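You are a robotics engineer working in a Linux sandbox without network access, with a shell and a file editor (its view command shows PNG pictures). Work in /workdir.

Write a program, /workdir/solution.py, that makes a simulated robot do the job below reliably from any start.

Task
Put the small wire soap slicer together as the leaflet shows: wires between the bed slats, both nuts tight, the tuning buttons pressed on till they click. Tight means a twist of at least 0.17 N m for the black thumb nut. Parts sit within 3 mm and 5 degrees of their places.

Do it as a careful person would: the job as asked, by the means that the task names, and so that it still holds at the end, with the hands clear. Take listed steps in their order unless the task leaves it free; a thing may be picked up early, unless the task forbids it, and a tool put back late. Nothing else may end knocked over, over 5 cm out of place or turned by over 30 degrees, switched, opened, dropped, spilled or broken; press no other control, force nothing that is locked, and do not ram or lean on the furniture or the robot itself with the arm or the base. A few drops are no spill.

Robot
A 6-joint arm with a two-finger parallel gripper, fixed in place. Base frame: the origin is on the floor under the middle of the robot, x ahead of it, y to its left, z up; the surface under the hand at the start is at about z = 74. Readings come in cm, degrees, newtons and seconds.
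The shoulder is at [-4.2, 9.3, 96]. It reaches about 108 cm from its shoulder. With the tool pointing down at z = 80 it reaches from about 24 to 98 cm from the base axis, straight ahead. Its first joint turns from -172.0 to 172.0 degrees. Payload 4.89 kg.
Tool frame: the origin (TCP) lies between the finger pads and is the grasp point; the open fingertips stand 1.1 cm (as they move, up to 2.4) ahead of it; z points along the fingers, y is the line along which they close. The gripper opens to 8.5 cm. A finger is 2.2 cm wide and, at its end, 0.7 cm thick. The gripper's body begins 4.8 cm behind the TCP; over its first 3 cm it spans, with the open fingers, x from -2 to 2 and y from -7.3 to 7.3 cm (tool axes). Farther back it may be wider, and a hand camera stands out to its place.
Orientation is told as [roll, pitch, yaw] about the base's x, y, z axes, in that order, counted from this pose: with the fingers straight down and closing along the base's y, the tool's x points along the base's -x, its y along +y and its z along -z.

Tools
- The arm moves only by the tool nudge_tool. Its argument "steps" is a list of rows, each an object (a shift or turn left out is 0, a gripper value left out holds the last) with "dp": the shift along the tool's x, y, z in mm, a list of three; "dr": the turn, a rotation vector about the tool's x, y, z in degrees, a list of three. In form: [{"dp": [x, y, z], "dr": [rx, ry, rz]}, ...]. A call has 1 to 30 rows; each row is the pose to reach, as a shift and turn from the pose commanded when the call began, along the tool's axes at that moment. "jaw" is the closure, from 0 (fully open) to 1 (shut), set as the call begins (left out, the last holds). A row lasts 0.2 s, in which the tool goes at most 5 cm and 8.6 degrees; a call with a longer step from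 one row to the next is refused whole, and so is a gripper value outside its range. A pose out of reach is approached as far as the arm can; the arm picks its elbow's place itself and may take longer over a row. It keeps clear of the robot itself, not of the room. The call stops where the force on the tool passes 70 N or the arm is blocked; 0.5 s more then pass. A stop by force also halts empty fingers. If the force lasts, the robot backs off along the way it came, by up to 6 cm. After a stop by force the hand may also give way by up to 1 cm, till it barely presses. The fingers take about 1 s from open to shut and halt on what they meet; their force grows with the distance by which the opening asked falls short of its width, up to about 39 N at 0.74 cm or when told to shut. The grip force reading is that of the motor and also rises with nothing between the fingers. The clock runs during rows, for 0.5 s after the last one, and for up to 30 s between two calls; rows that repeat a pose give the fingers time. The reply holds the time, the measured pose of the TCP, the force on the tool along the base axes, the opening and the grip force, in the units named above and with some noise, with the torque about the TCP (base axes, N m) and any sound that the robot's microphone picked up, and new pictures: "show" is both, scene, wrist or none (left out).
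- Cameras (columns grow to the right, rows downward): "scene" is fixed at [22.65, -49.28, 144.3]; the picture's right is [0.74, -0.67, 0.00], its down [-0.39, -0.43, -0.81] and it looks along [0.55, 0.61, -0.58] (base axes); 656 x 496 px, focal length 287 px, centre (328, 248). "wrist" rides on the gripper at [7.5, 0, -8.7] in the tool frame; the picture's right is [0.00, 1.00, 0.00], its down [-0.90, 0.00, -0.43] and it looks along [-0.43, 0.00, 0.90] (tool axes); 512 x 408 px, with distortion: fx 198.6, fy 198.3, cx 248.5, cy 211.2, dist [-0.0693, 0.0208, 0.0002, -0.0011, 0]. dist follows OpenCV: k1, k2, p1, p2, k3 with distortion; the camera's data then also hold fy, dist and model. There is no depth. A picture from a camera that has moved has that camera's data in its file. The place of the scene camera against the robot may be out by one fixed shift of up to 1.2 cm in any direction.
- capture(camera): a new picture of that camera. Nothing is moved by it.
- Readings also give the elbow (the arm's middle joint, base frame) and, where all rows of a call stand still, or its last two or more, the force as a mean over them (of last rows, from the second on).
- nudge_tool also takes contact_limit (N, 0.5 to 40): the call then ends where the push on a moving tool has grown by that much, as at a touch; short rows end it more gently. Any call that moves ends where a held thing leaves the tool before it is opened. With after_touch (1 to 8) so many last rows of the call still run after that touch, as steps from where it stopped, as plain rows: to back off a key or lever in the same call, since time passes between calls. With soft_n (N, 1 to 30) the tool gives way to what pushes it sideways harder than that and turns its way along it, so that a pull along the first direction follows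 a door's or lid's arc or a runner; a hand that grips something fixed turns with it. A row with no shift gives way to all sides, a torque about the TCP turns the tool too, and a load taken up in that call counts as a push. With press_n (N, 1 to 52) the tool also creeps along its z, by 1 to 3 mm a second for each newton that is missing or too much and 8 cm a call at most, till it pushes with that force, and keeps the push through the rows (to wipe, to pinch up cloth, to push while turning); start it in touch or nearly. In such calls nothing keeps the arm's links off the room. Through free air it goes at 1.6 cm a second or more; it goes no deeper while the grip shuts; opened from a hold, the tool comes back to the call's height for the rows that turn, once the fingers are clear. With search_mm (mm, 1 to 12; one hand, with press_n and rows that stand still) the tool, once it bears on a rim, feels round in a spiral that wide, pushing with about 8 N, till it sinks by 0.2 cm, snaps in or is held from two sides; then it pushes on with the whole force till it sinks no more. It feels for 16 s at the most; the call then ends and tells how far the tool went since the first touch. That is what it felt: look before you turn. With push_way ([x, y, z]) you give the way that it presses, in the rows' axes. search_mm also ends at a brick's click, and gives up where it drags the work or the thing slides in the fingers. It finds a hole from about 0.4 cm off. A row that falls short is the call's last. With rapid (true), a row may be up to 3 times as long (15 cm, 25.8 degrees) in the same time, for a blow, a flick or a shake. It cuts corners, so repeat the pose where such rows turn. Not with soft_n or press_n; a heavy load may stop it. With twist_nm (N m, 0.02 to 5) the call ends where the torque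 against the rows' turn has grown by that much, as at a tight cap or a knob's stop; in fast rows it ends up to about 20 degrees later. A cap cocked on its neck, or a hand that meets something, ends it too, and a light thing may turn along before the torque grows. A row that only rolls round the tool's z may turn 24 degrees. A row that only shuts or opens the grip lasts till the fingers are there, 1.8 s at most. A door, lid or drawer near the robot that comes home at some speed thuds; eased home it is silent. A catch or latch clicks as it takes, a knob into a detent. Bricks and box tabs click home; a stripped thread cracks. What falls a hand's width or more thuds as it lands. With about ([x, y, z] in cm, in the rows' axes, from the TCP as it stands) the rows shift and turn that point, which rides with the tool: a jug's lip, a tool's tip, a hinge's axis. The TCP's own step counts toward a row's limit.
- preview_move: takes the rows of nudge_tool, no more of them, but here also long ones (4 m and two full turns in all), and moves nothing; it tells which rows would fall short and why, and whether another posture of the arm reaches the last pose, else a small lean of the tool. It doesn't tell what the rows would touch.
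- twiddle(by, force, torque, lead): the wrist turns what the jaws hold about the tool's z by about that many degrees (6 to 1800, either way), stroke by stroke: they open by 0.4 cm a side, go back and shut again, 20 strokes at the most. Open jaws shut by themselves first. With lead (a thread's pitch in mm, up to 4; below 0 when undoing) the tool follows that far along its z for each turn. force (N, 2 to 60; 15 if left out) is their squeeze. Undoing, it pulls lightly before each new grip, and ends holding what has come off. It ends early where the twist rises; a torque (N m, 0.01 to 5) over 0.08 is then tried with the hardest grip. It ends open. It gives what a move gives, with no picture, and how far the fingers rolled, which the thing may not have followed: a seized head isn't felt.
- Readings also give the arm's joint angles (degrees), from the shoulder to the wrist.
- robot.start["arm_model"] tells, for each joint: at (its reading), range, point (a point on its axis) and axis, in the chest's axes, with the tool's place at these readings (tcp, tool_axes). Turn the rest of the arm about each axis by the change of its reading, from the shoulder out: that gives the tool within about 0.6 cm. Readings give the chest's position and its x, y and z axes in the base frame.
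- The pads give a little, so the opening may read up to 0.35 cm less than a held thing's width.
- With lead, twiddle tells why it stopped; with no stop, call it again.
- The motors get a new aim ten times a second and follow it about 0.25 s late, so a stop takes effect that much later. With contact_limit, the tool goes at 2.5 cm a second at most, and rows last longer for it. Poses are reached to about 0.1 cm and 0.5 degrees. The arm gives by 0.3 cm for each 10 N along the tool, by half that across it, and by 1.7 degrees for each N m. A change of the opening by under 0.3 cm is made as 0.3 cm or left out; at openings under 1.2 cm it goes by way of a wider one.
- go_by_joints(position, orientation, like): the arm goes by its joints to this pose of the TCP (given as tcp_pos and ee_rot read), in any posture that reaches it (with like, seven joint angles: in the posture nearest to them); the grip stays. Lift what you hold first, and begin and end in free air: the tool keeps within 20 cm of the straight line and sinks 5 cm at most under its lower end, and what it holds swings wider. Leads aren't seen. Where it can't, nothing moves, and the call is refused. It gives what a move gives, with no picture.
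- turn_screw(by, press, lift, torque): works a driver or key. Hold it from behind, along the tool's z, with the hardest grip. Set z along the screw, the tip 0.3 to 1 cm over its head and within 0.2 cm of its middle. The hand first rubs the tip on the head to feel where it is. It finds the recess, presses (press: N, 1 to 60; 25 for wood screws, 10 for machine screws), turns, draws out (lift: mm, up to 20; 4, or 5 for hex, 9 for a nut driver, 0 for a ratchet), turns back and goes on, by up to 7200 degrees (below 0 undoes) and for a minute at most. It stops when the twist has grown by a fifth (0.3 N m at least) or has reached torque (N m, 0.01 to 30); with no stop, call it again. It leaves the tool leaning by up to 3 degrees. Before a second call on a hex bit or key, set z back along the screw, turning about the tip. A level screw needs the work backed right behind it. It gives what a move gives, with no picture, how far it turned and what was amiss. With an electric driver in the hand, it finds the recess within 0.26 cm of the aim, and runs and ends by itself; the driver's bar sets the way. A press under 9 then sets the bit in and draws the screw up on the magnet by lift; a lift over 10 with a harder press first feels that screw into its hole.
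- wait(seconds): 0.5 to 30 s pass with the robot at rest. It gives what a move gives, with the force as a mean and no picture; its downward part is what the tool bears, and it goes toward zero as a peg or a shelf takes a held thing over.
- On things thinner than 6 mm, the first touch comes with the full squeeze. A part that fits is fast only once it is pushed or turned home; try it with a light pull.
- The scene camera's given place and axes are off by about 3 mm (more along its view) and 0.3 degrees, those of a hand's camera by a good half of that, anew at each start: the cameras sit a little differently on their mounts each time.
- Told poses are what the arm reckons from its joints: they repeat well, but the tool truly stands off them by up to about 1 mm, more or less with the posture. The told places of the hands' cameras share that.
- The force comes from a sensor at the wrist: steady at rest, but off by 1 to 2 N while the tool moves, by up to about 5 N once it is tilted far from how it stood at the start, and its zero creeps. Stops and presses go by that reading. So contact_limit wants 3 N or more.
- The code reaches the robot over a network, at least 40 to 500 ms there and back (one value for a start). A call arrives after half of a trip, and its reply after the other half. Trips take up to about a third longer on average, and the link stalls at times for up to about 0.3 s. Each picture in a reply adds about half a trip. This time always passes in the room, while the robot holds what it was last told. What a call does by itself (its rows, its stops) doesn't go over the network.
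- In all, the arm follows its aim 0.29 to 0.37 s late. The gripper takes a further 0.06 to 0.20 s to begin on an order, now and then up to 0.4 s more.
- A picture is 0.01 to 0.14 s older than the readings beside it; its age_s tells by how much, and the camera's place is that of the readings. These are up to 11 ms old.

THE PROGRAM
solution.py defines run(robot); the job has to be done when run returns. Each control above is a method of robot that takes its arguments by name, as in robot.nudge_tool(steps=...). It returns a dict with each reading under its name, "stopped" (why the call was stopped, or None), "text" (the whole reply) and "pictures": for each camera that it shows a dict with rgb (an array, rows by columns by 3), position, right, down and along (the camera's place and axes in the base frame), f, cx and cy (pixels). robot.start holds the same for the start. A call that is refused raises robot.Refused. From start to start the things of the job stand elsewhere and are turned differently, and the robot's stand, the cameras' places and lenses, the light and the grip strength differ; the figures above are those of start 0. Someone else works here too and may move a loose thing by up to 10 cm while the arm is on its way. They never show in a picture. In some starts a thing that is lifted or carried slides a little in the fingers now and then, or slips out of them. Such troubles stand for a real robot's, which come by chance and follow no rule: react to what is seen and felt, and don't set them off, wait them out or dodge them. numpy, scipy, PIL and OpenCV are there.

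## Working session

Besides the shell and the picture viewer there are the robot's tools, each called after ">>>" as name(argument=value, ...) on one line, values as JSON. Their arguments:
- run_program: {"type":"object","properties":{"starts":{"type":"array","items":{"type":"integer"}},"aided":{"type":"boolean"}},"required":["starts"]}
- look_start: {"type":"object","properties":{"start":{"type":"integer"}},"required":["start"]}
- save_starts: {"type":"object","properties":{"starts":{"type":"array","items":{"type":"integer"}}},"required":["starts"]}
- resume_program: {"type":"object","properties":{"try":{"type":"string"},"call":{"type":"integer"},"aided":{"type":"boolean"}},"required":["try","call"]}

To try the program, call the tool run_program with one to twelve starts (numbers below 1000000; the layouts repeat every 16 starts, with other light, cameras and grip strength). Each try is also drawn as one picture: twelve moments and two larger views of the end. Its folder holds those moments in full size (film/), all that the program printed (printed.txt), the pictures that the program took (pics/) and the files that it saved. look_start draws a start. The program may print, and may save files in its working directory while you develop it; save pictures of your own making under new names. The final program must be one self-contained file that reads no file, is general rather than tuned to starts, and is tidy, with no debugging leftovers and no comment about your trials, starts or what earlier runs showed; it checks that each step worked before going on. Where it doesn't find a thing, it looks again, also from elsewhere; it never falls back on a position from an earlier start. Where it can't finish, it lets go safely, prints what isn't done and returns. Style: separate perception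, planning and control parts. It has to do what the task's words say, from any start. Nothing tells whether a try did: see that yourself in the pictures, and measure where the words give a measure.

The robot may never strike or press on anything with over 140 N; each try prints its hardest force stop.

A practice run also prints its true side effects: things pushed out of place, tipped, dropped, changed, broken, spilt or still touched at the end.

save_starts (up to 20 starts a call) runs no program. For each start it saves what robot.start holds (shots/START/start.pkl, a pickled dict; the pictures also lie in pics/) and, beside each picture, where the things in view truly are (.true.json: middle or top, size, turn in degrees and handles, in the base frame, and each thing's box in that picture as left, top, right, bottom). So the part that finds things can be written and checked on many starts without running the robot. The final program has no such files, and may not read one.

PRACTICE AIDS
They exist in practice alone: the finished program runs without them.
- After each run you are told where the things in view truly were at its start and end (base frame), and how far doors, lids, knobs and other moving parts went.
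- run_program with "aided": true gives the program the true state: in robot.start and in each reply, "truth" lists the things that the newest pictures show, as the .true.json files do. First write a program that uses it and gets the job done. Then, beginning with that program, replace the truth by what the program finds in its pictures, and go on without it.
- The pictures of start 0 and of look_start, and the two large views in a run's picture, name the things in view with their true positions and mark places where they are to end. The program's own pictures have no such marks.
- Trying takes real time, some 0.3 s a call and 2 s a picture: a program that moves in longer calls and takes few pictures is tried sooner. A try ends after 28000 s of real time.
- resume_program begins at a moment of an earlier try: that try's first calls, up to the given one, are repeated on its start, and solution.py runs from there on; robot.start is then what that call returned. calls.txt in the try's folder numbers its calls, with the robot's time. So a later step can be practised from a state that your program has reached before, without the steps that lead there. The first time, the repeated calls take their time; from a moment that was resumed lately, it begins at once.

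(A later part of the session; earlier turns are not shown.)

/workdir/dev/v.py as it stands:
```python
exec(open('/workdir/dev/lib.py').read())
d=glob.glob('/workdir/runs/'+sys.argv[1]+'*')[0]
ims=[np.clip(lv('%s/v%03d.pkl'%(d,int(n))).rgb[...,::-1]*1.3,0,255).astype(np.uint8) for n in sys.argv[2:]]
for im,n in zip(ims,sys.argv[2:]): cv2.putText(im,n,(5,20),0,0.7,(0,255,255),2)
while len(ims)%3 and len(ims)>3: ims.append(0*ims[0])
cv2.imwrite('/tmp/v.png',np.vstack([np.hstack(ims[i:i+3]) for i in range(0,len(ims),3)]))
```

View /tmp/v.png

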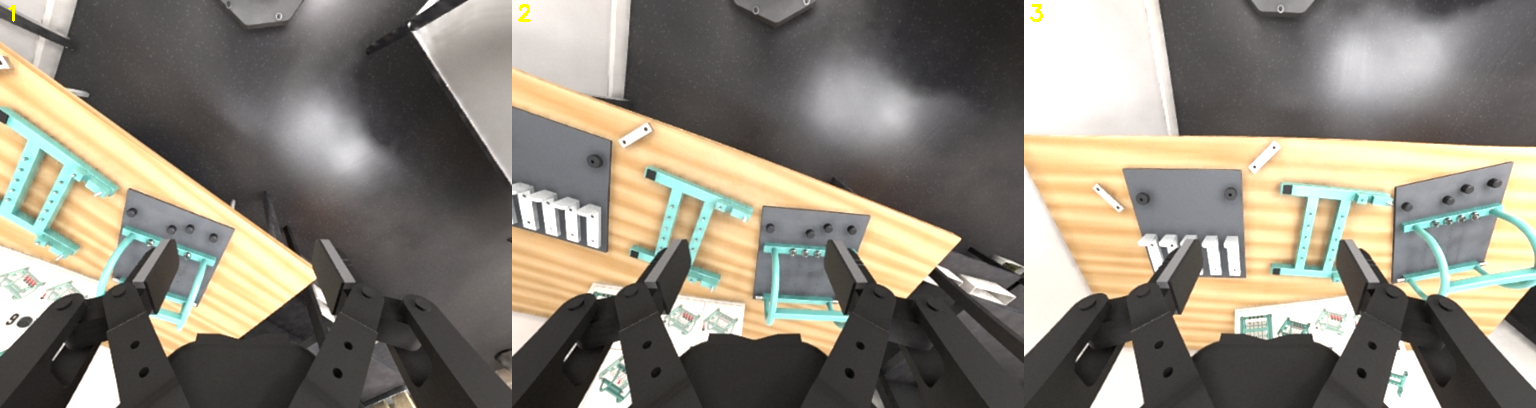

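```bash
cd /workdir && grep -v "^    #\|^> \(examine\|best_fit\|resolve\|standing\|release\|mount\|rescue\|resting\)" runs/026_start64/log.txt | sed -n '/^DROP/,$p' | head -48 | cut -c1-190; grep -n "< resolve" runs/026_start64/log.txt | tail -1; grep "leaflet\[" runs/026_start64/log.txt | head -3 | cut -c1-200; ls runs/026_start64/v*.pkl | tail -1
```

```text
DROP slat 8 24
! lower_onto Mishap('the slat slipped from the fingers')
! mount Mishap('the slat slipped from the fingers')
> search slat
  fit ['frame'] [10, 11, 12] [-0.04  0.01  0.02 -0.03 -0.    0.04] s0.90 n1393 [52.08 44.69 73.87|161.9 0.0]
< standing []
> candidates slat [70.575 35.983 81.977]
< best_fit 0.0 None
< best_fit 0.0 None
< best_fit 0.0 None
< best_fit 0.0 None
< candidates []
  fit ['frame'] [13, 14, 15] [ 0.03 -0.   -0.01 -0.02  0.01 -0.08] s0.89 n1807 [52.05 44.70 73.85|161.8 0.0]
< standing []
> candidates slat [52.045 44.711 73.853]
< best_fit 0.0 None
< best_fit 0.0 None
< best_fit 0.0 None
< best_fit 0.0 None
< candidates []
< standing ['slat[87.08 44.91 73.85|136.1 0.0]']
< best_fit 0.43 [86.88 44.76 73.85|135.0 0.0]
< resolve False [87.08 44.91 73.85|136.1 0.0] False
> candidates slat [73.692 22.704 73.842]
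< best_fit 0.0 None
< best_fit 0.0 None
< best_fit 0.0 None
< best_fit 0.0 None
< candidates []
< standing []
> candidates slat [30.036 66.255 73.856]
< best_fit 0.0 None
< best_fit 0.0 None
< best_fit 0.36 [47.99 51.81 77.58|26.9 93.4]
< best_fit 0.0 None
< candidates []
< standing []
> candidates slat [52.05  44.702 73.846]
< best_fit 0.76 [68.48 39.35 75.65|174.0 88.4]
< candidates ['slat[68.48 39.35 75.65|174.0 88.4]']
< best_fit 0.84 [68.46 39.33 75.68|154.7 90.1]
< resolve True [68.46 39.33 75.68|154.7 90.1] True
< search [68.46 39.33 75.68|154.7 90.1]
> stand_up slat[68.46 39.33 75.68|154.7 90.1]
< rescue [69.55 39.34 77.51|156.0 179.9] 0.9 part in hand [  1.    -0.45   1.83 -71.5   65.7   65.7 ]
> set_down
< resting_place [53.72 62.08 77.45|-45.0 180.0] part [54.79 61.67 75.60|-45.4 90.0]
< mount False
1187:< resolve True [45.80 49.41 75.65|-108.8 68.6] True
< standing ['leaflet[75.82 61.56 74.00|-44.5 0.0]', 'arm[32.49 69.37 74.04|-37.9 0.0]']
< standing ['leaflet[75.95 61.56 73.88|-44.7 0.0]', 'board[73.69 22.70 73.84|135.0 0.0]', 'board[30.04 66.25 73.86|141.7 0.0]', 'board[26.08 61.24 73.85|141.7 0.0]', 'board[64.61 13.65 73.85|134.9 0.0
runs/026_start64/v165.pkl
```

```bash
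cd /workdir && python dev/v.py 026_start64 10 11 12 161 162 163
```

```text
(no output)
```

View /tmp/v.png

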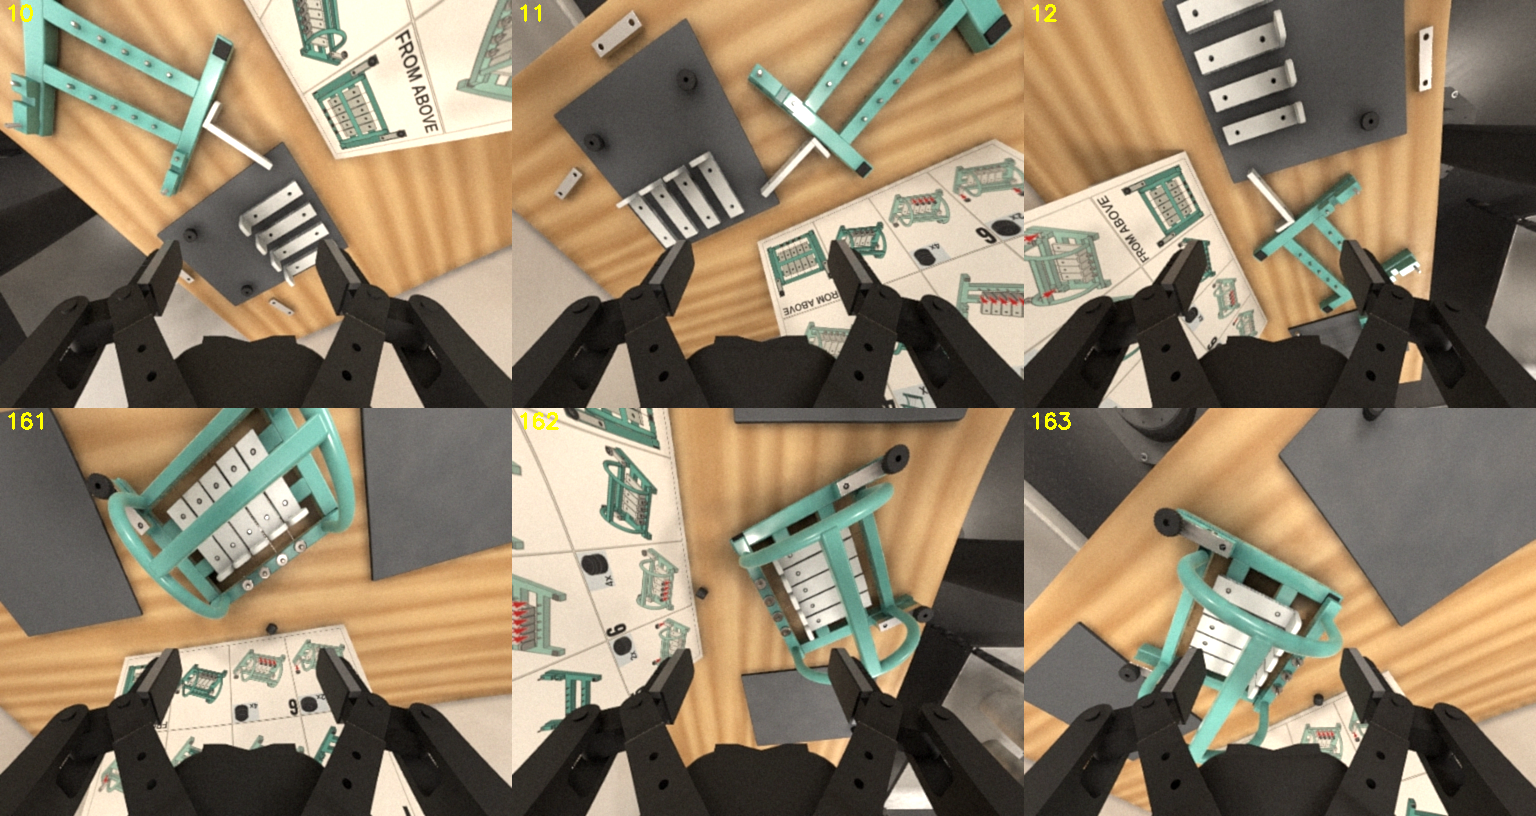

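```bash
cd /workdir && wc -l src/* && cat src/00_geometry.py src/10_models.py
```

```text
   175 src/00_geometry.py
   171 src/10_models.py
   328 src/20_vision.py
   136 src/25_detect.py
   294 src/30_scene.py
    88 src/40_kinematics.py
   101 src/45_grips.py
   270 src/50_planner.py
    86 src/60_hand.py
   184 src/65_mover.py
   296 src/70_job.py
  2129 total
"""Assemble the small wire soap slicer: slats, wire arm, straps, nuts, tuning buttons.

Lengths are in cm, angles in degrees, forces in N. Poses are 4 x 4 matrices; a part's own
frame has its origin in the middle of its underside, with z up.
"""
import contextlib
import itertools
import math
from dataclasses import dataclass
from functools import cached_property, lru_cache

import cv2
import numpy as np
from scipy import ndimage, sparse
from scipy.spatial.transform import Rotation

# ======================================================================================
# Geometry
# ======================================================================================

X, Y, Z = np.eye(3)


def shift(x=0.0, y=0.0, z=0.0):
    pose = np.eye(4)
    pose[:3, 3] = x, y, z
    return pose


def turn(axis, degrees=1.0):
    """Rotation by the vector axis * degrees."""
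    pose = np.eye(4)
    pose[:3, :3] = Rotation.from_rotvec(np.multiply(axis, degrees), degrees=True).as_matrix()
    return pose


def inverse(pose):
    result = np.eye(4)
    result[:3, :3] = pose[:3, :3].T
    result[:3, 3] = -pose[:3, :3].T @ pose[:3, 3]
    return result


def apply(pose, points):
    return np.asarray(points, float) @ pose[:3, :3].T + pose[:3, 3]


def rotation_vector(pose):
    return Rotation.from_matrix(pose[:3, :3]).as_rotvec(degrees=True)


def unit(vectors):
    vectors = np.asarray(vectors, float)
    return vectors / np.maximum(np.linalg.norm(vectors, axis=-1, keepdims=True), 1e-9)


def wrap(degrees):
    return (degrees + 180.0) % 360.0 - 180.0


def bearing(vector):
    return math.degrees(math.atan2(vector[1], vector[0]))


def lean(pose):
    """Angle between a pose's z axis and the vertical."""
    return math.degrees(math.acos(np.clip(pose[2, 2], -1.0, 1.0)))


def upright(x, y, z, yaw=0.0):
    return shift(x, y, z) @ turn(Z, yaw)


def gap(first, second):
    """Distance and angle between two poses."""
    step = inverse(first) @ second
    return np.linalg.norm(step[:3, 3]), np.linalg.norm(rotation_vector(step))


def blend(first, second, share):
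    step = inverse(first) @ second
    return first @ shift(*(share * step[:3, 3])) @ turn(rotation_vector(step), share)


@dataclass
class Solid:
    """A box, or a cylinder along its own z. The trim names the edges that pictures show well."""
    pose: np.ndarray
    half: np.ndarray
    cylinder: bool = False
    trim: str = "outline"
    shade: str = "any"
    fillet: float = 0.0

    def moved(self, pose):
        return Solid(pose @ self.pose, self.half, self.cylinder, self.trim, self.shade, self.fillet)


def box(xs, ys, zs, **looks):
    limits = np.sort([xs, ys, zs], axis=1)
    return Solid(shift(*limits.mean(axis=1)), np.diff(limits, axis=1)[:, 0] / 2, **looks)


def beam(start, end, half_x, half_y, **looks):
    """A solid whose z axis runs from start to end and whose x axis stays nearest to x."""
    start, end = np.array(start, float), np.array(end, float)
    along = unit(end - start)
    second = unit(np.cross(along, X if abs(along[0]) < 0.9 else Y))
    pose = shift(*(start + end) / 2)
    pose[:3, :3] = np.column_stack([np.cross(second, along), second, along])
    return Solid(pose, np.array([half_x, half_y, np.linalg.norm(end - start) / 2]), **looks)


def rod(start, end, radius, **looks):
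    return beam(start, end, radius, radius, cylinder=True, **looks)


def post(x, y, zs, radius, **looks):
    return rod((x, y, zs[0]), (x, y, zs[1]), radius, **looks)


class Solids:
    """A group of solids that answers ray and distance queries."""

    def __init__(self, solids):
        solids = [solid for solid in solids if solid.trim != "hole"]
        self.axes = np.array([solid.pose[:3, :3] for solid in solids]).reshape(-1, 3, 3)
        self.centres = np.array([solid.pose[:3, 3] for solid in solids]).reshape(-1, 1, 3)
        self.half = np.array([solid.half for solid in solids]).reshape(-1, 1, 3)
        self.cylinder = np.array([solid.cylinder for solid in solids], bool)

    def _local(self, points):
        return (np.atleast_2d(points)[None] - self.centres) @ self.axes

    def blocks(self, eye, points, pad=0.0):
        """For each point, whether a solid (grown by pad) lies between it and the eye."""
        start = self._local(eye)
        way = self._local(points) - start
        way[np.abs(way) < 1e-9] = 1e-9
        half = self.half + pad
        low, high = (-half - start) / way, (half - start) / way
        enter, leave = np.minimum(low, high).max(axis=2), np.maximum(low, high).min(axis=2)
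        c = self.cylinder
        a = (way[c, :, :2] ** 2).sum(axis=2)
        b = (way[c, :, :2] * start[c, :, :2]).sum(axis=2)
        root = b * b - a * ((start[c, :, :2] ** 2).sum(axis=2) - half[c, :, 0] ** 2)
        reach = np.sqrt(np.maximum(root, 0.0))
        enter[c] = np.maximum(enter[c], (-b - reach) / a)
        leave[c] = np.minimum(leave[c], (-b + reach) / a)
        return ((enter < leave) & (enter < 1.0) & (leave > 0.0)).any(axis=0)

    def distance(self, points):
        """For each point, its signed distance from the nearest solid."""
        local = self._local(points)
        excess = np.abs(local) - self.half
        c = self.cylinder
        excess[c, :, 0] = np.hypot(local[c, :, 0], local[c, :, 1]) - self.half[c, :, 0]
        excess[c, :, 1] = -1e3
        each = np.linalg.norm(np.maximum(excess, 0.0), axis=2) + np.minimum(excess.max(axis=2), 0.0)
        return each.min(axis=0, initial=1e3)


def skin(solids, spacing):
    """Points spread over the surfaces of solids."""
    points = []
    for solid in solids:
        ticks = [np.linspace(-1, 1, math.ceil(2 * half / spacing) + 1) for half in solid.half]
        grid = np.stack(np.meshgrid(*ticks), axis=-1).reshape(-1, 3)
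        grid = grid[np.abs(grid).max(axis=1) > 0.999]
        if solid.cylinder:
            grid[:, :2] = unit(grid[:, :2]) * np.abs(grid[:, :2]).max(axis=1, keepdims=True)
        points.append(apply(solid.pose, grid * solid.half))
    return np.vstack(points)


# ======================================================================================
# The kit and the hand
# ======================================================================================

SIDES = (-1, 1)
PITCH = 2.86                   # between neighbouring slats, and between wires
RAIL_X = 10.4
BAR_YS = (-4.4, 2.4)           # the frame's cross bars, which carry the slat pins
BED_Z, PAD_Z, BLOCK_Z, STUD_Z = 2.2, 2.6, 4.0, 5.6
DOWEL_Y, AXLE_Y, STUD_Y = 4.7, 6.4, 9.9
SLAT_HOLE_YS = (-3.04, 3.76)
SLAT_STOP_YS = (-5.55, -4.85)
SLAT_STOP_Z = 3.8
PLATE = 0.9                    # thickness of a slat and of a strap
ARM_BAR_Y = 8.1
HANDLE_ZS = (10.85, 12.4)
TUNER_ZS = (2.2, 3.1)
KNOB_HEIGHT = 1.5              # of a nut and of a button
BOARD_THICKNESS = 0.8
LEAFLET_FOOT, LEAFLET_RIDGE = 9.6, (0, 4.5, 26.5)


def hole(x, y, z, radius):
    """The mouth of a hole; one at height zero opens downward."""
    return post(x, y, (z - 0.1 if z else 0.1, z), radius, trim="hole", shade="light")


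def frame_solids():
    tube, block = dict(shade="teal", fillet=0.25), dict(shade="teal", fillet=0.08)
    solids = [box((-9.4, 9.4), (y - 1.1, y + 1.1), (0.3, BED_Z + 0.04), **tube) for y in BAR_YS]
    solids += [post(PITCH * k, y, (BED_Z, BED_Z + 0.7), 0.3, fillet=0.08) for k in range(-2, 3) for y in BAR_YS]
    for side in SIDES:
        x, xs = side * RAIL_X, (side * 9.43, side * 11.21)
        solids += [box((side * 9.31, side * 11.5), (-11.2, 11.2), (0.3, BED_Z + 0.03), **tube),
                   box(xs, (3.8, AXLE_Y - 0.58), (BED_Z, BLOCK_Z), **block),
                   box(xs, (AXLE_Y + 0.58, 10.8), (BED_Z, BLOCK_Z), **block),
                   box(xs, (AXLE_Y - 0.58, AXLE_Y + 0.58), (BED_Z, 2.8), trim="none", shade="teal"),
                   box((side * 9.36, side * 11.2), (-10.68, -8.92), (BED_Z, PAD_Z), shade="dark", fillet=0.05),
                   post(x, DOWEL_Y, (BLOCK_Z, BLOCK_Z + 0.62), 0.29, fillet=0.08),
                   post(x, STUD_Y, (BLOCK_Z, STUD_Z), 0.27, fillet=0.08)]
    return solids


def slat_solids():
    return [box((-1.3, 1.3), (SLAT_STOP_YS[1], 5.55), (0, PLATE), trim="creases", shade="light"),
            box((-1.28, 1.28), SLAT_STOP_YS, (0, SLAT_STOP_Z), shade="light", fillet=0.1),
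            *(hole(0, y, z, 0.315) for y in SLAT_HOLE_YS for z in (0, PLATE))]


def arm_solids():
    tube = dict(shade="teal", fillet=0.2)
    solids = [box((-10.8, 10.8), (-ARM_BAR_Y - 0.92, -ARM_BAR_Y + 0.92), (0.05, 1.6), **tube),
              box((-9.42, 9.42), (ARM_BAR_Y - 0.78, ARM_BAR_Y + 0.78), (0.05, 1.6), **tube),
              box((-8.3, 8.3), (-0.78, 0.78), HANDLE_ZS, **tube)]
    for k in range(4):
        solids += [post(PITCH * (k - 1.5), -ARM_BAR_Y, (1.6, TUNER_ZS[0]), 0.775),
                   post(PITCH * (k - 1.5), -ARM_BAR_Y, TUNER_ZS, 0.28, trim="none")]
    for side in SIDES:
        bow = [(ARM_BAR_Y * math.cos(a), 5.0 + 6.65 * math.sin(a)) for a in np.linspace(0, math.pi, 15)]
        bow = [(side * 8.4, y, z) for y, z in [(ARM_BAR_Y, 1.5), *bow, (-ARM_BAR_Y, 1.5)]]
        solids += [rod(start, end, 0.67, trim="sides", shade="teal") for start, end in zip(bow, bow[1:])]
        solids.append(rod((side * 9.4, ARM_BAR_Y, 0.8), (side * 11.25, ARM_BAR_Y, 0.8), 0.47))
    return solids


def strap_solids():
    return [box((-0.79, 0.79), (-3.49, 3.49), (0, PLATE), trim="creases"),
            *(hole(0, side * (STUD_Y - DOWEL_Y) / 2, z, 0.35) for side in SIDES for z in (0, PLATE))]


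def nut_solids():
    return [post(0, 0, (0.5, KNOB_HEIGHT), 1.23, shade="dark", fillet=0.08), post(0, 0, (0, 0.5), 0.6, shade="dark"),
            *(hole(0, 0, z, 0.31) for z in (0, KNOB_HEIGHT))]


def button_solids():
    return [post(0, 0, (0, KNOB_HEIGHT), 0.9, shade="dark", fillet=0.15)]


def leaflet_solids():
    return [beam((0, side * LEAFLET_FOOT, 0), LEAFLET_RIDGE, 21.0, 0.1, shade="light",
                 trim="outline" if side < 0 else "none") for side in SIDES]


SHAPES = {"frame": frame_solids(), "slat": slat_solids(), "arm": arm_solids(), "strap": strap_solids(),
          "nut": nut_solids(), "button": button_solids(), "leaflet": leaflet_solids(),
          "board": [box((-12, 12), (-14, 14), (0, BOARD_THICKNESS), shade="dark")]}

COUNTS = {"frame": 1, "arm": 1, "leaflet": 1, "board": 2, "slat": 5, "strap": 2, "nut": 2, "button": 4}

ARM_SEAT = shift(0, AXLE_Y - ARM_BAR_Y, PAD_Z)
SEATS = {      # where the parts belong on the frame, in the leaflet's order
    "slat": [shift(PITCH * k, BAR_YS[0] - SLAT_HOLE_YS[0], BED_Z) for k in range(-2, 3)],
    "arm": [ARM_SEAT],
    "strap": [shift(side * RAIL_X, (DOWEL_Y + STUD_Y) / 2, BLOCK_Z) for side in SIDES],
    "nut": [shift(side * RAIL_X, STUD_Y, BLOCK_Z + PLATE) for side in SIDES],
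    "button": [ARM_SEAT @ shift(PITCH * (k - 1.5), -ARM_BAR_Y, TUNER_ZS[0] + 0.05) for k in range(4)]}


@lru_cache
def body(kind):
    """A part's solids as one group, and points in and on them."""
    solids = [solid for solid in SHAPES[kind] if solid.trim != "hole"]
    return Solids(solids), np.vstack([skin(solids, 1.0), [solid.pose[:3, 3] for solid in solids]])


@lru_cache
def middle(kind):
    points = body(kind)[1]
    return (points.min(axis=0) + points.max(axis=0)) / 2


UPRIGHT = np.eye(4)
STANCES = {    # the ways in which a part can lie on a flat top
    "slat": [UPRIGHT, turn(Y, 90), turn(Y, -90), turn(X, -15) @ turn(Y, 180)],
    "arm": [UPRIGHT],
    "strap": [UPRIGHT, turn(Y, 90)],
    "nut": [UPRIGHT, turn(X, 38), turn(X, 90), turn(X, 180)],
    "button": [UPRIGHT, turn(X, 90), turn(X, 180)]}
ROUND = ("nut", "button")


def lying(kind, stance, point, yaw=0.0):
    """The pose of a part that lies in this stance with its middle over a point."""
    pose = turn(Z, yaw) @ stance @ shift(*-middle(kind))
    return shift(*point) @ shift(z=-apply(pose, body(kind)[1])[:, 2].min()) @ pose


def flipped(kind, pose):
    """The pose with top and bottom exchanged."""
    return pose @ shift(*middle(kind)) @ turn(Y, 180) @ shift(*-middle(kind))


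FULL_OPENING = 8.5
LENS = shift(7.5, 0, -8.8) @ turn(Y, -25.4) @ turn(Z, 90)   # the wrist camera in the tool frame


def fingertip(opening):
    """How far the fingertips stand ahead of the TCP; the finger links swing on an arc."""
    return math.sqrt(5.75 ** 2 - (opening / 2 - 0.57) ** 2) - 3.3


def hand_solids(opening):
    """The fingers with their links and the gripper's body, in the tool frame."""
    half, tip = opening / 2, fingertip(opening)
    swing = math.radians(47 * (1 - opening / FULL_OPENING) - 7)
    solids = [post(0, 0, (-19, -8.6), 3.8), box((-3.0, 3.0), (-3.4, 3.4), (-8.6, -6.1))]
    for side in SIDES:
        knuckle = (0, side * (half + 0.75), tip - 4.45)
        heel = (0, side * (half + 2.5), tip - 5.1)
        crank = (0, side * (3.06 + 3.17 * math.cos(swing)), -8.35 + 3.17 * math.sin(swing))
        solids += [box((-1.1, 1.1), (side * half, side * (half + 0.7)), (tip - 3.8, tip)),
                   box((-0.75, 0.75), (side * (half + 0.7), side * (half + 1.25)), (tip - 4.5, tip - 1.2)),
                   rod(np.subtract(knuckle, 1.8 * X), np.add(knuckle, 1.8 * X), 0.55),
                   rod(np.subtract(heel, 1.35 * X), np.add(heel, 1.35 * X), 0.55),
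                   beam(knuckle, heel, 0.75, 0.6), beam(heel, crank, 1.35, 0.55),
                   beam((0, side * 1.32, -7.75), knuckle, 1.95, 0.6),
                   beam((0, side * 3.06, -8.35), crank, 1.0, 0.7)]
    return solids


HOUSINGS = [box((-1.8, 1.8), (-1.7, 1.7), (-2.8, 0.0)).moved(LENS),
            box((-5.4, -3.5), (-1.6, 1.6), (-12.2, -8.0)), post(0, 0, (-32, -20), 6.0)]


@lru_cache
def hand_points(opening):
    solids = hand_solids(opening)
    return np.vstack([skin(solids[2:], 0.7), skin(solids[:2] + HOUSINGS, 1.6)])
```

```bash
cd /workdir && cat src/20_vision.py src/25_detect.py
```

```text
# ======================================================================================
# Perception: pictures and the fitting of part models to their edges
# ======================================================================================

class View:
    """One wrist picture, with the hand's pose and opening at that moment."""

    def __init__(self, picture, tool, opening, mount=np.eye(4)):
        self.rgb = np.asarray(picture["rgb"], np.float32)
        self.tool, self.opening, self.mount = tool, opening, mount
        left, _, right = np.linalg.svd(np.array([picture[k] for k in ("right", "down", "along")], float).T)
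        self.told = shift(*picture["position"])
        self.told[:3, :3] = left @ right
        self.focal = np.array([picture["f"], picture.get("fy", picture["f"])], float)
        self.centre = np.array([picture["cx"], picture["cy"]], float)
        self.distortion = np.array(picture.get("dist", np.zeros(5)), float)

    @property
    def camera(self):
        """The camera's pose, corrected by what is known of its mount."""
        return self.told @ self.mount

    def remount(self, mount):
        self.mount = mount
        vars(self).pop("clear", None)

    @property
    def eye(self):
        return self.camera[:3, 3]

    def project(self, points):
        local = apply(inverse(self.camera), points)
        depth = np.maximum(local[..., 2], 1e-3)
        x, y = np.clip(local[..., 0] / depth, -3, 3), np.clip(local[..., 1] / depth, -3, 3)
        k1, k2, p1, p2, k3 = self.distortion
        r = x * x + y * y
        gain = 1 + r * (k1 + r * (k2 + r * k3))
        bent = np.stack([x * gain + 2 * p1 * x * y + p2 * (r + 2 * x * x),
                         y * gain + 2 * p2 * x * y + p1 * (r + 2 * y * y)], axis=-1)
        return bent * self.focal + self.centre

    @cached_property
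    def clear(self):
        """Mask of the pixels that the hand itself does not cover."""
        mask = np.ones(self.rgb.shape[:2], np.uint8)
        for solid in hand_solids(self.opening):
            points = apply(self.tool, skin([solid], 1.5))
            points = points[apply(inverse(self.camera), points)[:, 2] > 1.0]
            cv2.fillConvexPoly(mask, cv2.convexHull(np.round(self.project(points)).astype(np.int32)), 0)
        mask[[0, -1]], mask[:, [0, -1]] = 0, 0
        return cv2.erode(mask, np.ones((7, 7), np.uint8)).astype(np.float32)

    @cached_property
    def smooth(self):
        return cv2.GaussianBlur(self.rgb, (0, 0), 0.6)

    def sees(self, points, hiding):
        """For each point, whether it is in the picture and hidden neither by the hand nor by these solids."""
        ahead = apply(inverse(self.camera), points)[:, 2] > 1.0
        return ahead & (self.read(self.clear, self.project(points)) > 0.99) & ~hiding.blocks(self.eye, points)

    @staticmethod
    def read(image, pixels):
        """Bilinear samples of an image; zero outside it."""
        shape = pixels.shape[:-1]
        flat = np.asarray(pixels, np.float32).reshape(shape[0], -1, 2)
        return cv2.remap(image, flat, None, cv2.INTER_LINEAR).reshape(shape + image.shape[2:])


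def tealness(rgb):
    """Above zero on the painted steel whatever its shading, below zero on wood."""
    return (rgb[..., 1] - rgb[..., 0]) / (rgb[..., 1] + rgb[..., 0] + 10.0)


GRAZING = 0.45     # paint seen at a flatter angle mirrors its surroundings and has no clear edge
SHADES = ("any", "teal", "light", "dark")     # how a part differs from what lies beside it


def box_edges(solid, eye, spacing):
    """Points, tangents, outward directions and shade of a box's visible edges, in its own frame."""
    for along, (first, second) in enumerate(((1, 2), (0, 2), (0, 1))):
        length = solid.half[along] - min(0.2, solid.half[along] / 2)
        count = max(1, round(2 * length / spacing))
        for signs in itertools.product(SIDES, SIDES):
            faces = np.eye(3)[[first, second]] * np.array(signs)[:, None]
            corner = faces.sum(axis=0) * (solid.half - solid.fillet)
            tangent = np.eye(3)[along]
            facing = faces @ unit(eye - corner)
            outward = unit(np.cross(tangent, eye - corner))
            outward *= np.sign(outward @ faces.sum(axis=0))
            if facing.min() < 0.03 and facing.max() > (GRAZING if solid.shade == "teal" else 0.1):
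                bulge, shade = outward, solid.shade
            elif facing.min() > 0.15 and solid.trim == "creases":
                bulge, shade = unit(faces.sum(axis=0)), "any"
            else:
                continue
            steps = (np.arange(count) + 0.5) / count * 2 * length - length
            points = corner + solid.fillet * bulge + steps[:, None] * tangent
            yield points, np.tile(tangent, (count, 1)), np.tile(outward, (count, 1)), shade


def cylinder_edges(solid, eye, spacing):
    """The same for a cylinder, or for the rim of a hole (where outward points into the hole)."""
    radius, _, length = solid.half
    distance = math.hypot(eye[0], eye[1])
    if solid.trim != "hole" and distance > radius:
        count = max(1, round(2 * length / spacing))
        heights = ((np.arange(count) + 0.5) / count * 2 - 1) * (length - solid.fillet)
        for side in SIDES:
            angle = math.atan2(eye[1], eye[0]) + side * math.acos(radius / distance)
            outward = np.array([math.cos(angle), math.sin(angle), 0.0])
            yield (radius * outward + heights[:, None] * Z, np.tile(Z, (count, 1)), np.tile(outward, (count, 1)),
                   solid.shade)
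    if solid.trim == "sides":
        return
    count = max(20 if solid.trim == "hole" else 10, round(3 * math.pi * radius / spacing))
    angles = np.linspace(0, 2 * math.pi, count, endpoint=False)
    radial = np.column_stack([np.cos(angles), np.sin(angles), 0 * angles])
    tangents = np.cross(Z, radial)
    for end in SIDES:
        rim = (radius - solid.fillet) * radial + end * (length - solid.fillet) * Z
        cap_shows = end * eye[2] > length
        if solid.trim == "hole":
            if end > 0 and cap_shows:
                yield rim, tangents, -radial, solid.shade
            continue
        keep = (((eye - rim) * radial).sum(axis=1) > 0) != cap_shows
        outward = unit(np.cross(tangents, eye - rim))
        outward *= np.sign((outward * (radial + end * Z)).sum(axis=1, keepdims=True))
        yield (rim + solid.fillet * outward)[keep], tangents[keep], outward[keep], solid.shade


@dataclass
class Edges:
    """Samples of a model's visible edges in one picture."""
    points: np.ndarray
    pixels: np.ndarray
    normals: np.ndarray
    shades: np.ndarray
    runs: np.ndarray          # samples of one run lie on the same edge and share its errors

    def only(self, keep):
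        return Edges(*(values[keep] for values in vars(self).values()))


def visible_edges(view, solids, others=(), spacing=0.3):
    """Edges of the solids that neither they, the other solids nor the hand hide."""
    eye = view.eye
    columns = [(np.zeros((0, 3)),) * 3 + (np.zeros(0, int),) * 2]
    for solid in solids:
        if solid.trim != "none":
            trace = cylinder_edges if solid.cylinder else box_edges
            for points, tangents, outward, shade in trace(solid, apply(inverse(solid.pose), eye), spacing):
                axes = solid.pose[:3, :3].T
                columns.append((apply(solid.pose, points), tangents @ axes, outward @ axes,
                                np.full(len(points), SHADES.index(shade)), np.full(len(points), len(columns))))
    points, tangents, outward, shades, runs = (np.concatenate(column) for column in zip(*columns))
    pixels = view.project(points)
    along = unit(view.project(points + 0.01 * tangents) - pixels)
    normals = along[:, ::-1] * (1, -1)
    normals *= np.sign((normals * (view.project(points + 0.01 * outward) - pixels)).sum(axis=1, keepdims=True))
    edges = Edges(points, pixels, normals, shades, runs)
    if not len(points):
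        return edges
    keep = view.read(view.clear, pixels) > 0.99
    keep &= ~Solids(solids).blocks(eye, points + 0.1 * unit(eye - points), -0.09)
    keep &= ~Solids(others).blocks(eye, points + 0.5 * unit(eye - points), 0.08)
    beyond = points + outward * 0.012 * np.linalg.norm(eye - points, axis=1, keepdims=True)
    painted = Solids([solid for solid in (*solids, *others) if solid.shade == "teal"])
    keep &= ~(painted.blocks(eye, 2 * beyond - eye) & (shades == SHADES.index("teal")))
    return edges.only(keep)


PROFILE_STEP = 0.5


def edge_strength(view, edges, offsets):
    """How well the picture shows each edge at these distances (pixels) along its normal."""
    steps = np.concatenate([[offsets[0] - (offsets[1] - offsets[0])], offsets,
                            [offsets[-1] + (offsets[1] - offsets[0])]])
    line = edges.pixels[:, None] + steps[None, :, None] * edges.normals[:, None]
    along = edges.normals[:, None, ::-1] * (0.9, -0.9)
    rgb = sum(view.read(view.smooth, line + k * along) for k in (-1, 0, 1)) / 3
    span = steps[2] - steps[0]
    drop = (rgb[:, :-2] - rgb[:, 2:]) / span
    level = rgb.mean(axis=(1, 2))[:, None] + 25.0
    by_shade = (np.linalg.norm(drop, axis=2) / math.sqrt(3) / level,
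                (drop[..., 1] - drop[..., 0]) * 1.3 / level,
                drop @ (0.15, 0.25, 0.6) / level,
                -drop.mean(axis=2) / level)
    return np.maximum(np.choose(edges.shades[:, None], by_shade), 0.0) * view.read(view.clear, line[:, 1:-1])


def edge_peaks(view, edges, reach):
    """Offsets along the normals, the edge strength there, and a weight for each of its peaks."""
    offsets = np.arange(-math.ceil(reach / PROFILE_STEP) - 1, math.ceil(reach / PROFILE_STEP) + 2) * PROFILE_STEP
    strength = edge_strength(view, edges, offsets)
    peaks = np.zeros_like(strength)
    peaks[:, 1:-1] = (strength[:, 1:-1] >= strength[:, :-2]) & (strength[:, 1:-1] > strength[:, 2:])
    return offsets, strength, peaks * np.clip((strength - 0.012) / 0.04, 0, 1)


def match_edges(view, edges, reach):
    """Distance (pixels) from each sample to the picture's best edge nearby, and a weight for it."""
    offsets, strength, peaks = edge_peaks(view, edges, reach)
    merit = strength * (peaks > 0) * np.exp(-0.5 * (offsets / reach) ** 2)
    rows, best = np.arange(len(merit)), merit[:, 1:-1].argmax(axis=1) + 1
    before, peak, after = (strength[rows, best + k] for k in (-1, 0, 1))
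    between = 0.5 * (before - after) / np.minimum(before - 2 * peak + after, -1e-9)
    return offsets[best] + PROFILE_STEP * np.clip(between, -1, 1), peaks[rows, best]


def pixel_slopes(view, edges):
    """How far each sample moves along its normal (pixels) when it shifts by 1 cm along x, y, z."""
    return np.column_stack([((view.project(edges.points + 0.01 * axis) - edges.pixels) * edges.normals).sum(axis=1)
                            for axis in (X, Y, Z)]) / 0.01


def twist_slopes(slopes, points, pose):
    """The same for shifts (cm) along and turns (degrees) about a pose's own axes."""
    axes = pose[:3, :3]
    return np.hstack([slopes @ axes, np.radians(np.cross(points - pose[:3, 3], slopes)) @ axes])


def twisted(pose, twist):
    return pose @ shift(*twist[:3]) @ turn(twist[3:])


def twist_between(first, second):
    step = inverse(first) @ second
    return np.concatenate([step[:3, 3], rotation_vector(step)])


@dataclass
class Fit:
    pose: np.ndarray
    support: float        # the share of the visible edges that the pictures bear out
    count: int

    @property
    def merit(self):
        """The support, discounted where it rests on few edges."""
        return self.support * self.count / (self.count + 8)


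LEVEL = (5.0, 5.0, 0.02, 0.05, 0.05, 30.0)      # how far a part that lies level may be off its guess
MOUNT = (0.3, 0.3, 0.3, 0.2, 0.2, 0.2)          # and the camera off its told place
EDGE_NOISE, RUN_NOISE = 0.5, 0.2                # pixels, of one sample and of a whole edge
MODEL_NOISE = 0.025


def search_pose(views, shape, guess, play, others, reach, spacing):
    """The pose within reach (pixels) of the guess at which most edges agree with the pictures."""
    solids = [solid.moved(guess) for solid in shape]
    slopes, tables = [], []
    for view in views:
        edges = visible_edges(view, solids, others, spacing)
        if len(edges.points):
            slopes.append(twist_slopes(pixel_slopes(view, edges), edges.points, guess))
            offsets, _, peaks = edge_peaks(view, edges, 1.5 * reach)
            tables.append(peaks)
    if not slopes:
        return guess
    slopes, table, play = np.vstack(slopes), np.vstack(tables), np.array(play)
    random = np.random.default_rng(0)
    twists = np.zeros((1, 6))
    for jitter, blur in ((reach / 2.5, 1.0 + reach / 8), (reach / 6, 1.3), (0.7, 0.9), (0.3, 0.7)):
        spread = np.linalg.inv(slopes.T @ slopes / len(slopes) / jitter ** 2 + np.diag(play ** -2.0))
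        twists = np.vstack([twists, np.repeat(twists, 1500 // len(twists), axis=0)])
        twists[-1500:] += random.standard_normal((1500, 6)) @ np.linalg.cholesky(spread).T
        nearness = np.exp(-0.5 * ((offsets[:, None] - offsets) / blur) ** 2)
        merit = np.minimum(table @ nearness, 1.0)
        merit[:, [0, -1]] = 0.0
        columns = np.clip(np.rint((twists @ slopes.T - offsets[0]) / PROFILE_STEP), 0, len(offsets) - 1)
        scores = merit[np.arange(len(merit)), columns.astype(int)].mean(axis=1)
        twists = twists[np.argsort(0.005 * ((twists / play) ** 2).sum(axis=1) - scores)[:30]]
    return twisted(guess, twists[0])


def robust_step(rows, misses, weights, runs, scales, reach, stiffness, drift):
    """Least squares that shuns outliers and lets each run of samples be off as a whole."""
    members = sparse.csr_matrix((np.ones(len(runs)), (np.unique(runs, return_inverse=True)[1], np.arange(len(runs)))))
    slack = RUN_NOISE ** 2 + (MODEL_NOISE * (members @ scales) / (members @ np.ones(len(runs)))) ** 2
    data = np.column_stack([rows, misses])
    step = np.zeros(len(drift))
    for share in (0.8, 0.5, 0.35, 0.3):
        trust = weights / (1 + ((misses - rows @ step) / (share * reach)) ** 2) ** 2 / EDGE_NOISE ** 2
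        sums = members @ (data * trust[:, None])
        moments = data.T @ (data * trust[:, None]) - sums.T @ (sums / (members @ trust + 1 / slack)[:, None])
        step = np.linalg.solve(moments[:-1, :-1] + np.diag(stiffness), moments[:-1, -1] - stiffness * drift)
    return step


def fit_part(views, shape, guess, play=LEVEL, others=(), search=8, reaches=(2.5, 1.5, 1.5), spacing=0.3,
             calibrate=False):
    """Refine a part's pose so that its edges fall on those in the pictures.

    The play gives the spread of the pose about the guess, along and about its own axes.
    With calibrate, the camera's mount is refined too and written into the views.
    """
    pose = search_pose(views, shape, guess, play, others, search, 1.5 * spacing) if search else guess
    mount, swell = views[0].mount, 0.0
    stiffness = 1 / np.array([*play, *(MOUNT if calibrate else (1e-6,) * 6), 0.15]) ** 2
    for reach in reaches:
        solids = [solid.moved(pose) for solid in shape]
        columns = []
        for number, view in enumerate(views):
            edges = visible_edges(view, solids, others, spacing)
            if len(edges.points):
                slopes = pixel_slopes(view, edges)
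                rows = np.hstack([twist_slopes(slopes, edges.points, pose),
                                  -twist_slopes(slopes, edges.points, view.camera), np.ones((len(slopes), 1))])
                columns.append((rows, *match_edges(view, edges, reach), edges.runs + 10000 * number,
                                np.linalg.norm(slopes, axis=1)))
        if not columns:
            return Fit(guess, 0.0, 0)
        rows, misses, weights, runs, scales = (np.concatenate(column) for column in zip(*columns))
        misses = misses - swell
        drift = np.concatenate([twist_between(guess, pose), twist_between(np.eye(4), mount) * calibrate, [swell]])
        step = robust_step(rows, misses, weights, runs, scales, reach, stiffness, drift)
        pose, swell = twisted(pose, step[:6]), swell + step[12]
        if calibrate:
            mount = twisted(mount, step[6:12])
            for view in views:
                view.remount(mount)
    return Fit(pose, float((weights * (np.abs(misses - rows @ step) < 1.0)).mean()), len(misses))


# ======================================================================================
# Perception: spotting parts anywhere on the table
# ======================================================================================

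def paint_cue(rgb):
    return np.clip(tealness(rgb) / 0.08, 0.0, 1.0)


def pale_cue(rgb):
    return np.log(np.minimum(rgb[..., 0], rgb[..., 2]) + 15.0) / 0.3


def dark_cue(rgb):
    return -np.log(rgb.max(axis=-1) + 10.0) / 0.22


@dataclass
class Pattern:
    """Probes of a part's look: the cue is higher at each one's first point than at its other two."""
    cue: callable
    probes: list
    yaws: range
    cell: float


def across(xs, ys, z, way):
    """Probes over a narrow member, which is left on both sides by going this way."""
    return [[(x, y, z), np.add((x, y, z), way), np.subtract((x, y, z), way)] for x in xs for y in ys]


def versus(inside, outside):
    return [[inside, outside, outside]]


def around(inner, outer, z):
    """Probes over a round thing."""
    ways = [turn(Z, angle)[:3, 0] for angle in range(0, 360, 45)]
    return [[radius * way + z * Z for radius in (inner, outer, -outer)] for way in ways]


def build_patterns():
    frame = across((-RAIL_X, RAIL_X), (-7.5, -1, 0, 7, 10), BED_Z, 2 * X)
    frame += across((-7, -2, 2, 7), BAR_YS, BED_Z, 2 * Y)
    arm = across((-7, -6, 6, 7), (-ARM_BAR_Y, ARM_BAR_Y), 1.6, 1.8 * Y) + across((-6, -2, 2, 6), (0,), 12.2, 1.8 * Y)
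    slat = across((0.5, -0.5), (-2, 0, 2, 4.8), PLATE, 2.3 * X) + across((0,), (-5.2,), SLAT_STOP_Z - 0.3, 2.0 * X)
    strap = across((0,), (-1.7, -0.6, 0.6, 1.7), PLATE, 1.25 * X)
    board, leaflet = [], []
    for side in SIDES:
        frame += versus((side * RAIL_X, -8, BED_Z), (side * RAIL_X, -9.8, PAD_Z))
        frame += versus((side * RAIL_X, 10, BLOCK_Z), (side * RAIL_X, 12.5, BED_Z))
        arm += versus((side * 10.1, -ARM_BAR_Y, 1.5), (side * 10.3, ARM_BAR_Y, 1.2))
        arm += versus((side * PITCH / 2, ARM_BAR_Y, 1.6), (side * PITCH / 2, -ARM_BAR_Y, 2.4))
        arm += across((side * 8.4,), (-4, 4), 11.0, 1.6 * Y + 1.6 * side * X)
        slat += versus((side * 0.6, 4.8, PLATE), (side * 0.6, 6.4, PLATE))
        strap += versus((0, side * 1.7, PLATE), (0, side * 4.1, PLATE))
        strap += versus((0, side * 1.7, PLATE), (0, side * 2.6, PLATE))
        for along in (-10, -5, 0, 5, 10):
            board += versus((side * 11.2, along * 1.2, 0.4), (side * 13.0, along * 1.2, 0.4))
            board += versus((along, side * 13.2, 0.4), (along, side * 15.0, 0.4))
        for z in (2, 6, 10):
            y = (LEAFLET_FOOT + LEAFLET_RIDGE[1]) * z / LEAFLET_RIDGE[2] - LEAFLET_FOOT
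            leaflet += versus((side * 20, y, z), (side * 22.5, y, z))
        for x in (2, 8, 14, 19):
            leaflet += versus((side * x, 0.8 - LEAFLET_FOOT, 2), (side * x, -1.2 - LEAFLET_FOOT, 0))
    return {"frame": Pattern(paint_cue, frame, range(0, 360, 5), 0.5),
            "arm": Pattern(paint_cue, arm, range(0, 360, 5), 0.5),
            "slat": Pattern(pale_cue, slat, range(0, 360, 6), 0.3),
            "strap": Pattern(pale_cue, strap, range(0, 180, 8), 0.25),
            "nut": Pattern(dark_cue, around(1.0, 2.3, 0.6) + around(0.1, 0.7, KNOB_HEIGHT), range(1), 0.2),
            "button": Pattern(dark_cue, around(0.6, 1.7, 0.5), range(1), 0.2),
            "board": Pattern(lambda rgb: dark_cue(rgb) / 2, board, range(0, 180, 3), 0.5),
            "leaflet": Pattern(pale_cue, leaflet, range(0, 360, 3), 0.6)}


PATTERNS = build_patterns()


def level_map(views, cues, xs, ys, height):
    """The pictures' cue projected onto a level plane; NaN where no picture shows it."""
    points = np.stack([*np.meshgrid(xs, ys, indexing="ij"), np.full((len(xs), len(ys)), height)], axis=-1)
    total, weights = 0.0, 0.0
    for view, cue in zip(views, cues):
        pixels, rays = view.project(points), points - view.eye
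        weight = view.read(view.clear, pixels) * (rays @ view.camera[:3, 2] > 1) / (rays ** 2).sum(axis=-1) ** 2
        total, weights = total + weight * view.read(cue, pixels), weights + weight
    return (total / np.where(weights > 0, weights, np.nan)).astype(np.float32)


def spot(views, kind, level, centre, radius):
    """Rough poses, best first and each with its score, of what looks like such a part lying on this level."""
    pattern = PATTERNS[kind]
    probes, cell = np.array(pattern.probes, float), pattern.cell
    margin = math.ceil(np.linalg.norm(probes[..., :2], axis=-1).max() / cell) + 1
    size = 2 * math.ceil(radius / cell) + 1
    xs, ys = (start + cell * (np.arange(size + 2 * margin) - size // 2 - margin) for start in centre[:2])
    cues = [pattern.cue(view.smooth).astype(np.float32) for view in views]
    maps = {z: level_map(views, cues, xs, ys, level + z) for z in np.unique(probes[..., 2])}
    best, best_yaw = np.zeros((size, size), np.float32), np.zeros((size, size))
    for yaw in pattern.yaws:
        corners = np.rint(apply(turn(Z, yaw), probes)[..., :2] / cell).astype(int) + margin
        score = np.zeros_like(best)
        for probe, corner in zip(probes, corners):
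            inside, first, second = (maps[z][i:i + size, j:j + size] for z, (i, j) in zip(probe[:, 2], corner))
            score += np.minimum(np.fmax(inside - np.fmax(first, second), 0.0), 1.0)
        score = cv2.GaussianBlur(score / len(probes), (0, 0), 0.8)
        best_yaw[score > best] = yaw
        best = np.maximum(best, score)
    peaks = np.argwhere((best == ndimage.maximum_filter(best, 2 * round(1.0 / cell) + 1)) & (best > 0.2))
    peaks = sorted(peaks, key=lambda peak: -best[tuple(peak)])
    return [(upright(xs[i + margin], ys[j + margin], level, best_yaw[i, j]), float(best[i, j])) for i, j in peaks]


def likeness(views, kind, pose, hiding):
    """How well each picture by itself shows a part's look at this pose, on average over those that see it."""
    pattern, scores = PATTERNS[kind], []
    probes = apply(pose, pattern.probes)
    for view in views:
        seen = view.sees(probes[:, 0] + 0.3 * Z, hiding)
        cue = pattern.cue(view.read(view.smooth, view.project(probes)))[seen]
        scores += list(np.clip(cue[:, 0] - cue[:, 1:].max(axis=1), 0.0, 1.0))
    return sum(scores) / (len(scores) + len(probes) / 2)


def socket_shows(views, pose, hiding):
    """Above zero if a button's lower end shows the dark socket, below zero if plain, zero if unseen."""
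    ways = np.array([turn(Z, angle)[:3, 0] for angle in range(0, 360, 45)])
    centre, ring = apply(pose, np.vstack([0 * X, 0.15 * ways])), apply(pose, 0.6 * ways)
    evidence = 0.0
    for view in views:
        facing = unit(view.eye - pose[:3, 3]) @ -pose[:3, 2]
        if facing > 0.25 and view.sees(ring + 0.1 * Z, hiding).all():
            inner, outer = (view.read(view.smooth, view.project(points)).mean(axis=1) for points in (centre, ring))
            evidence += facing * (0.75 - inner.min() / np.median(outer))
    return evidence
```

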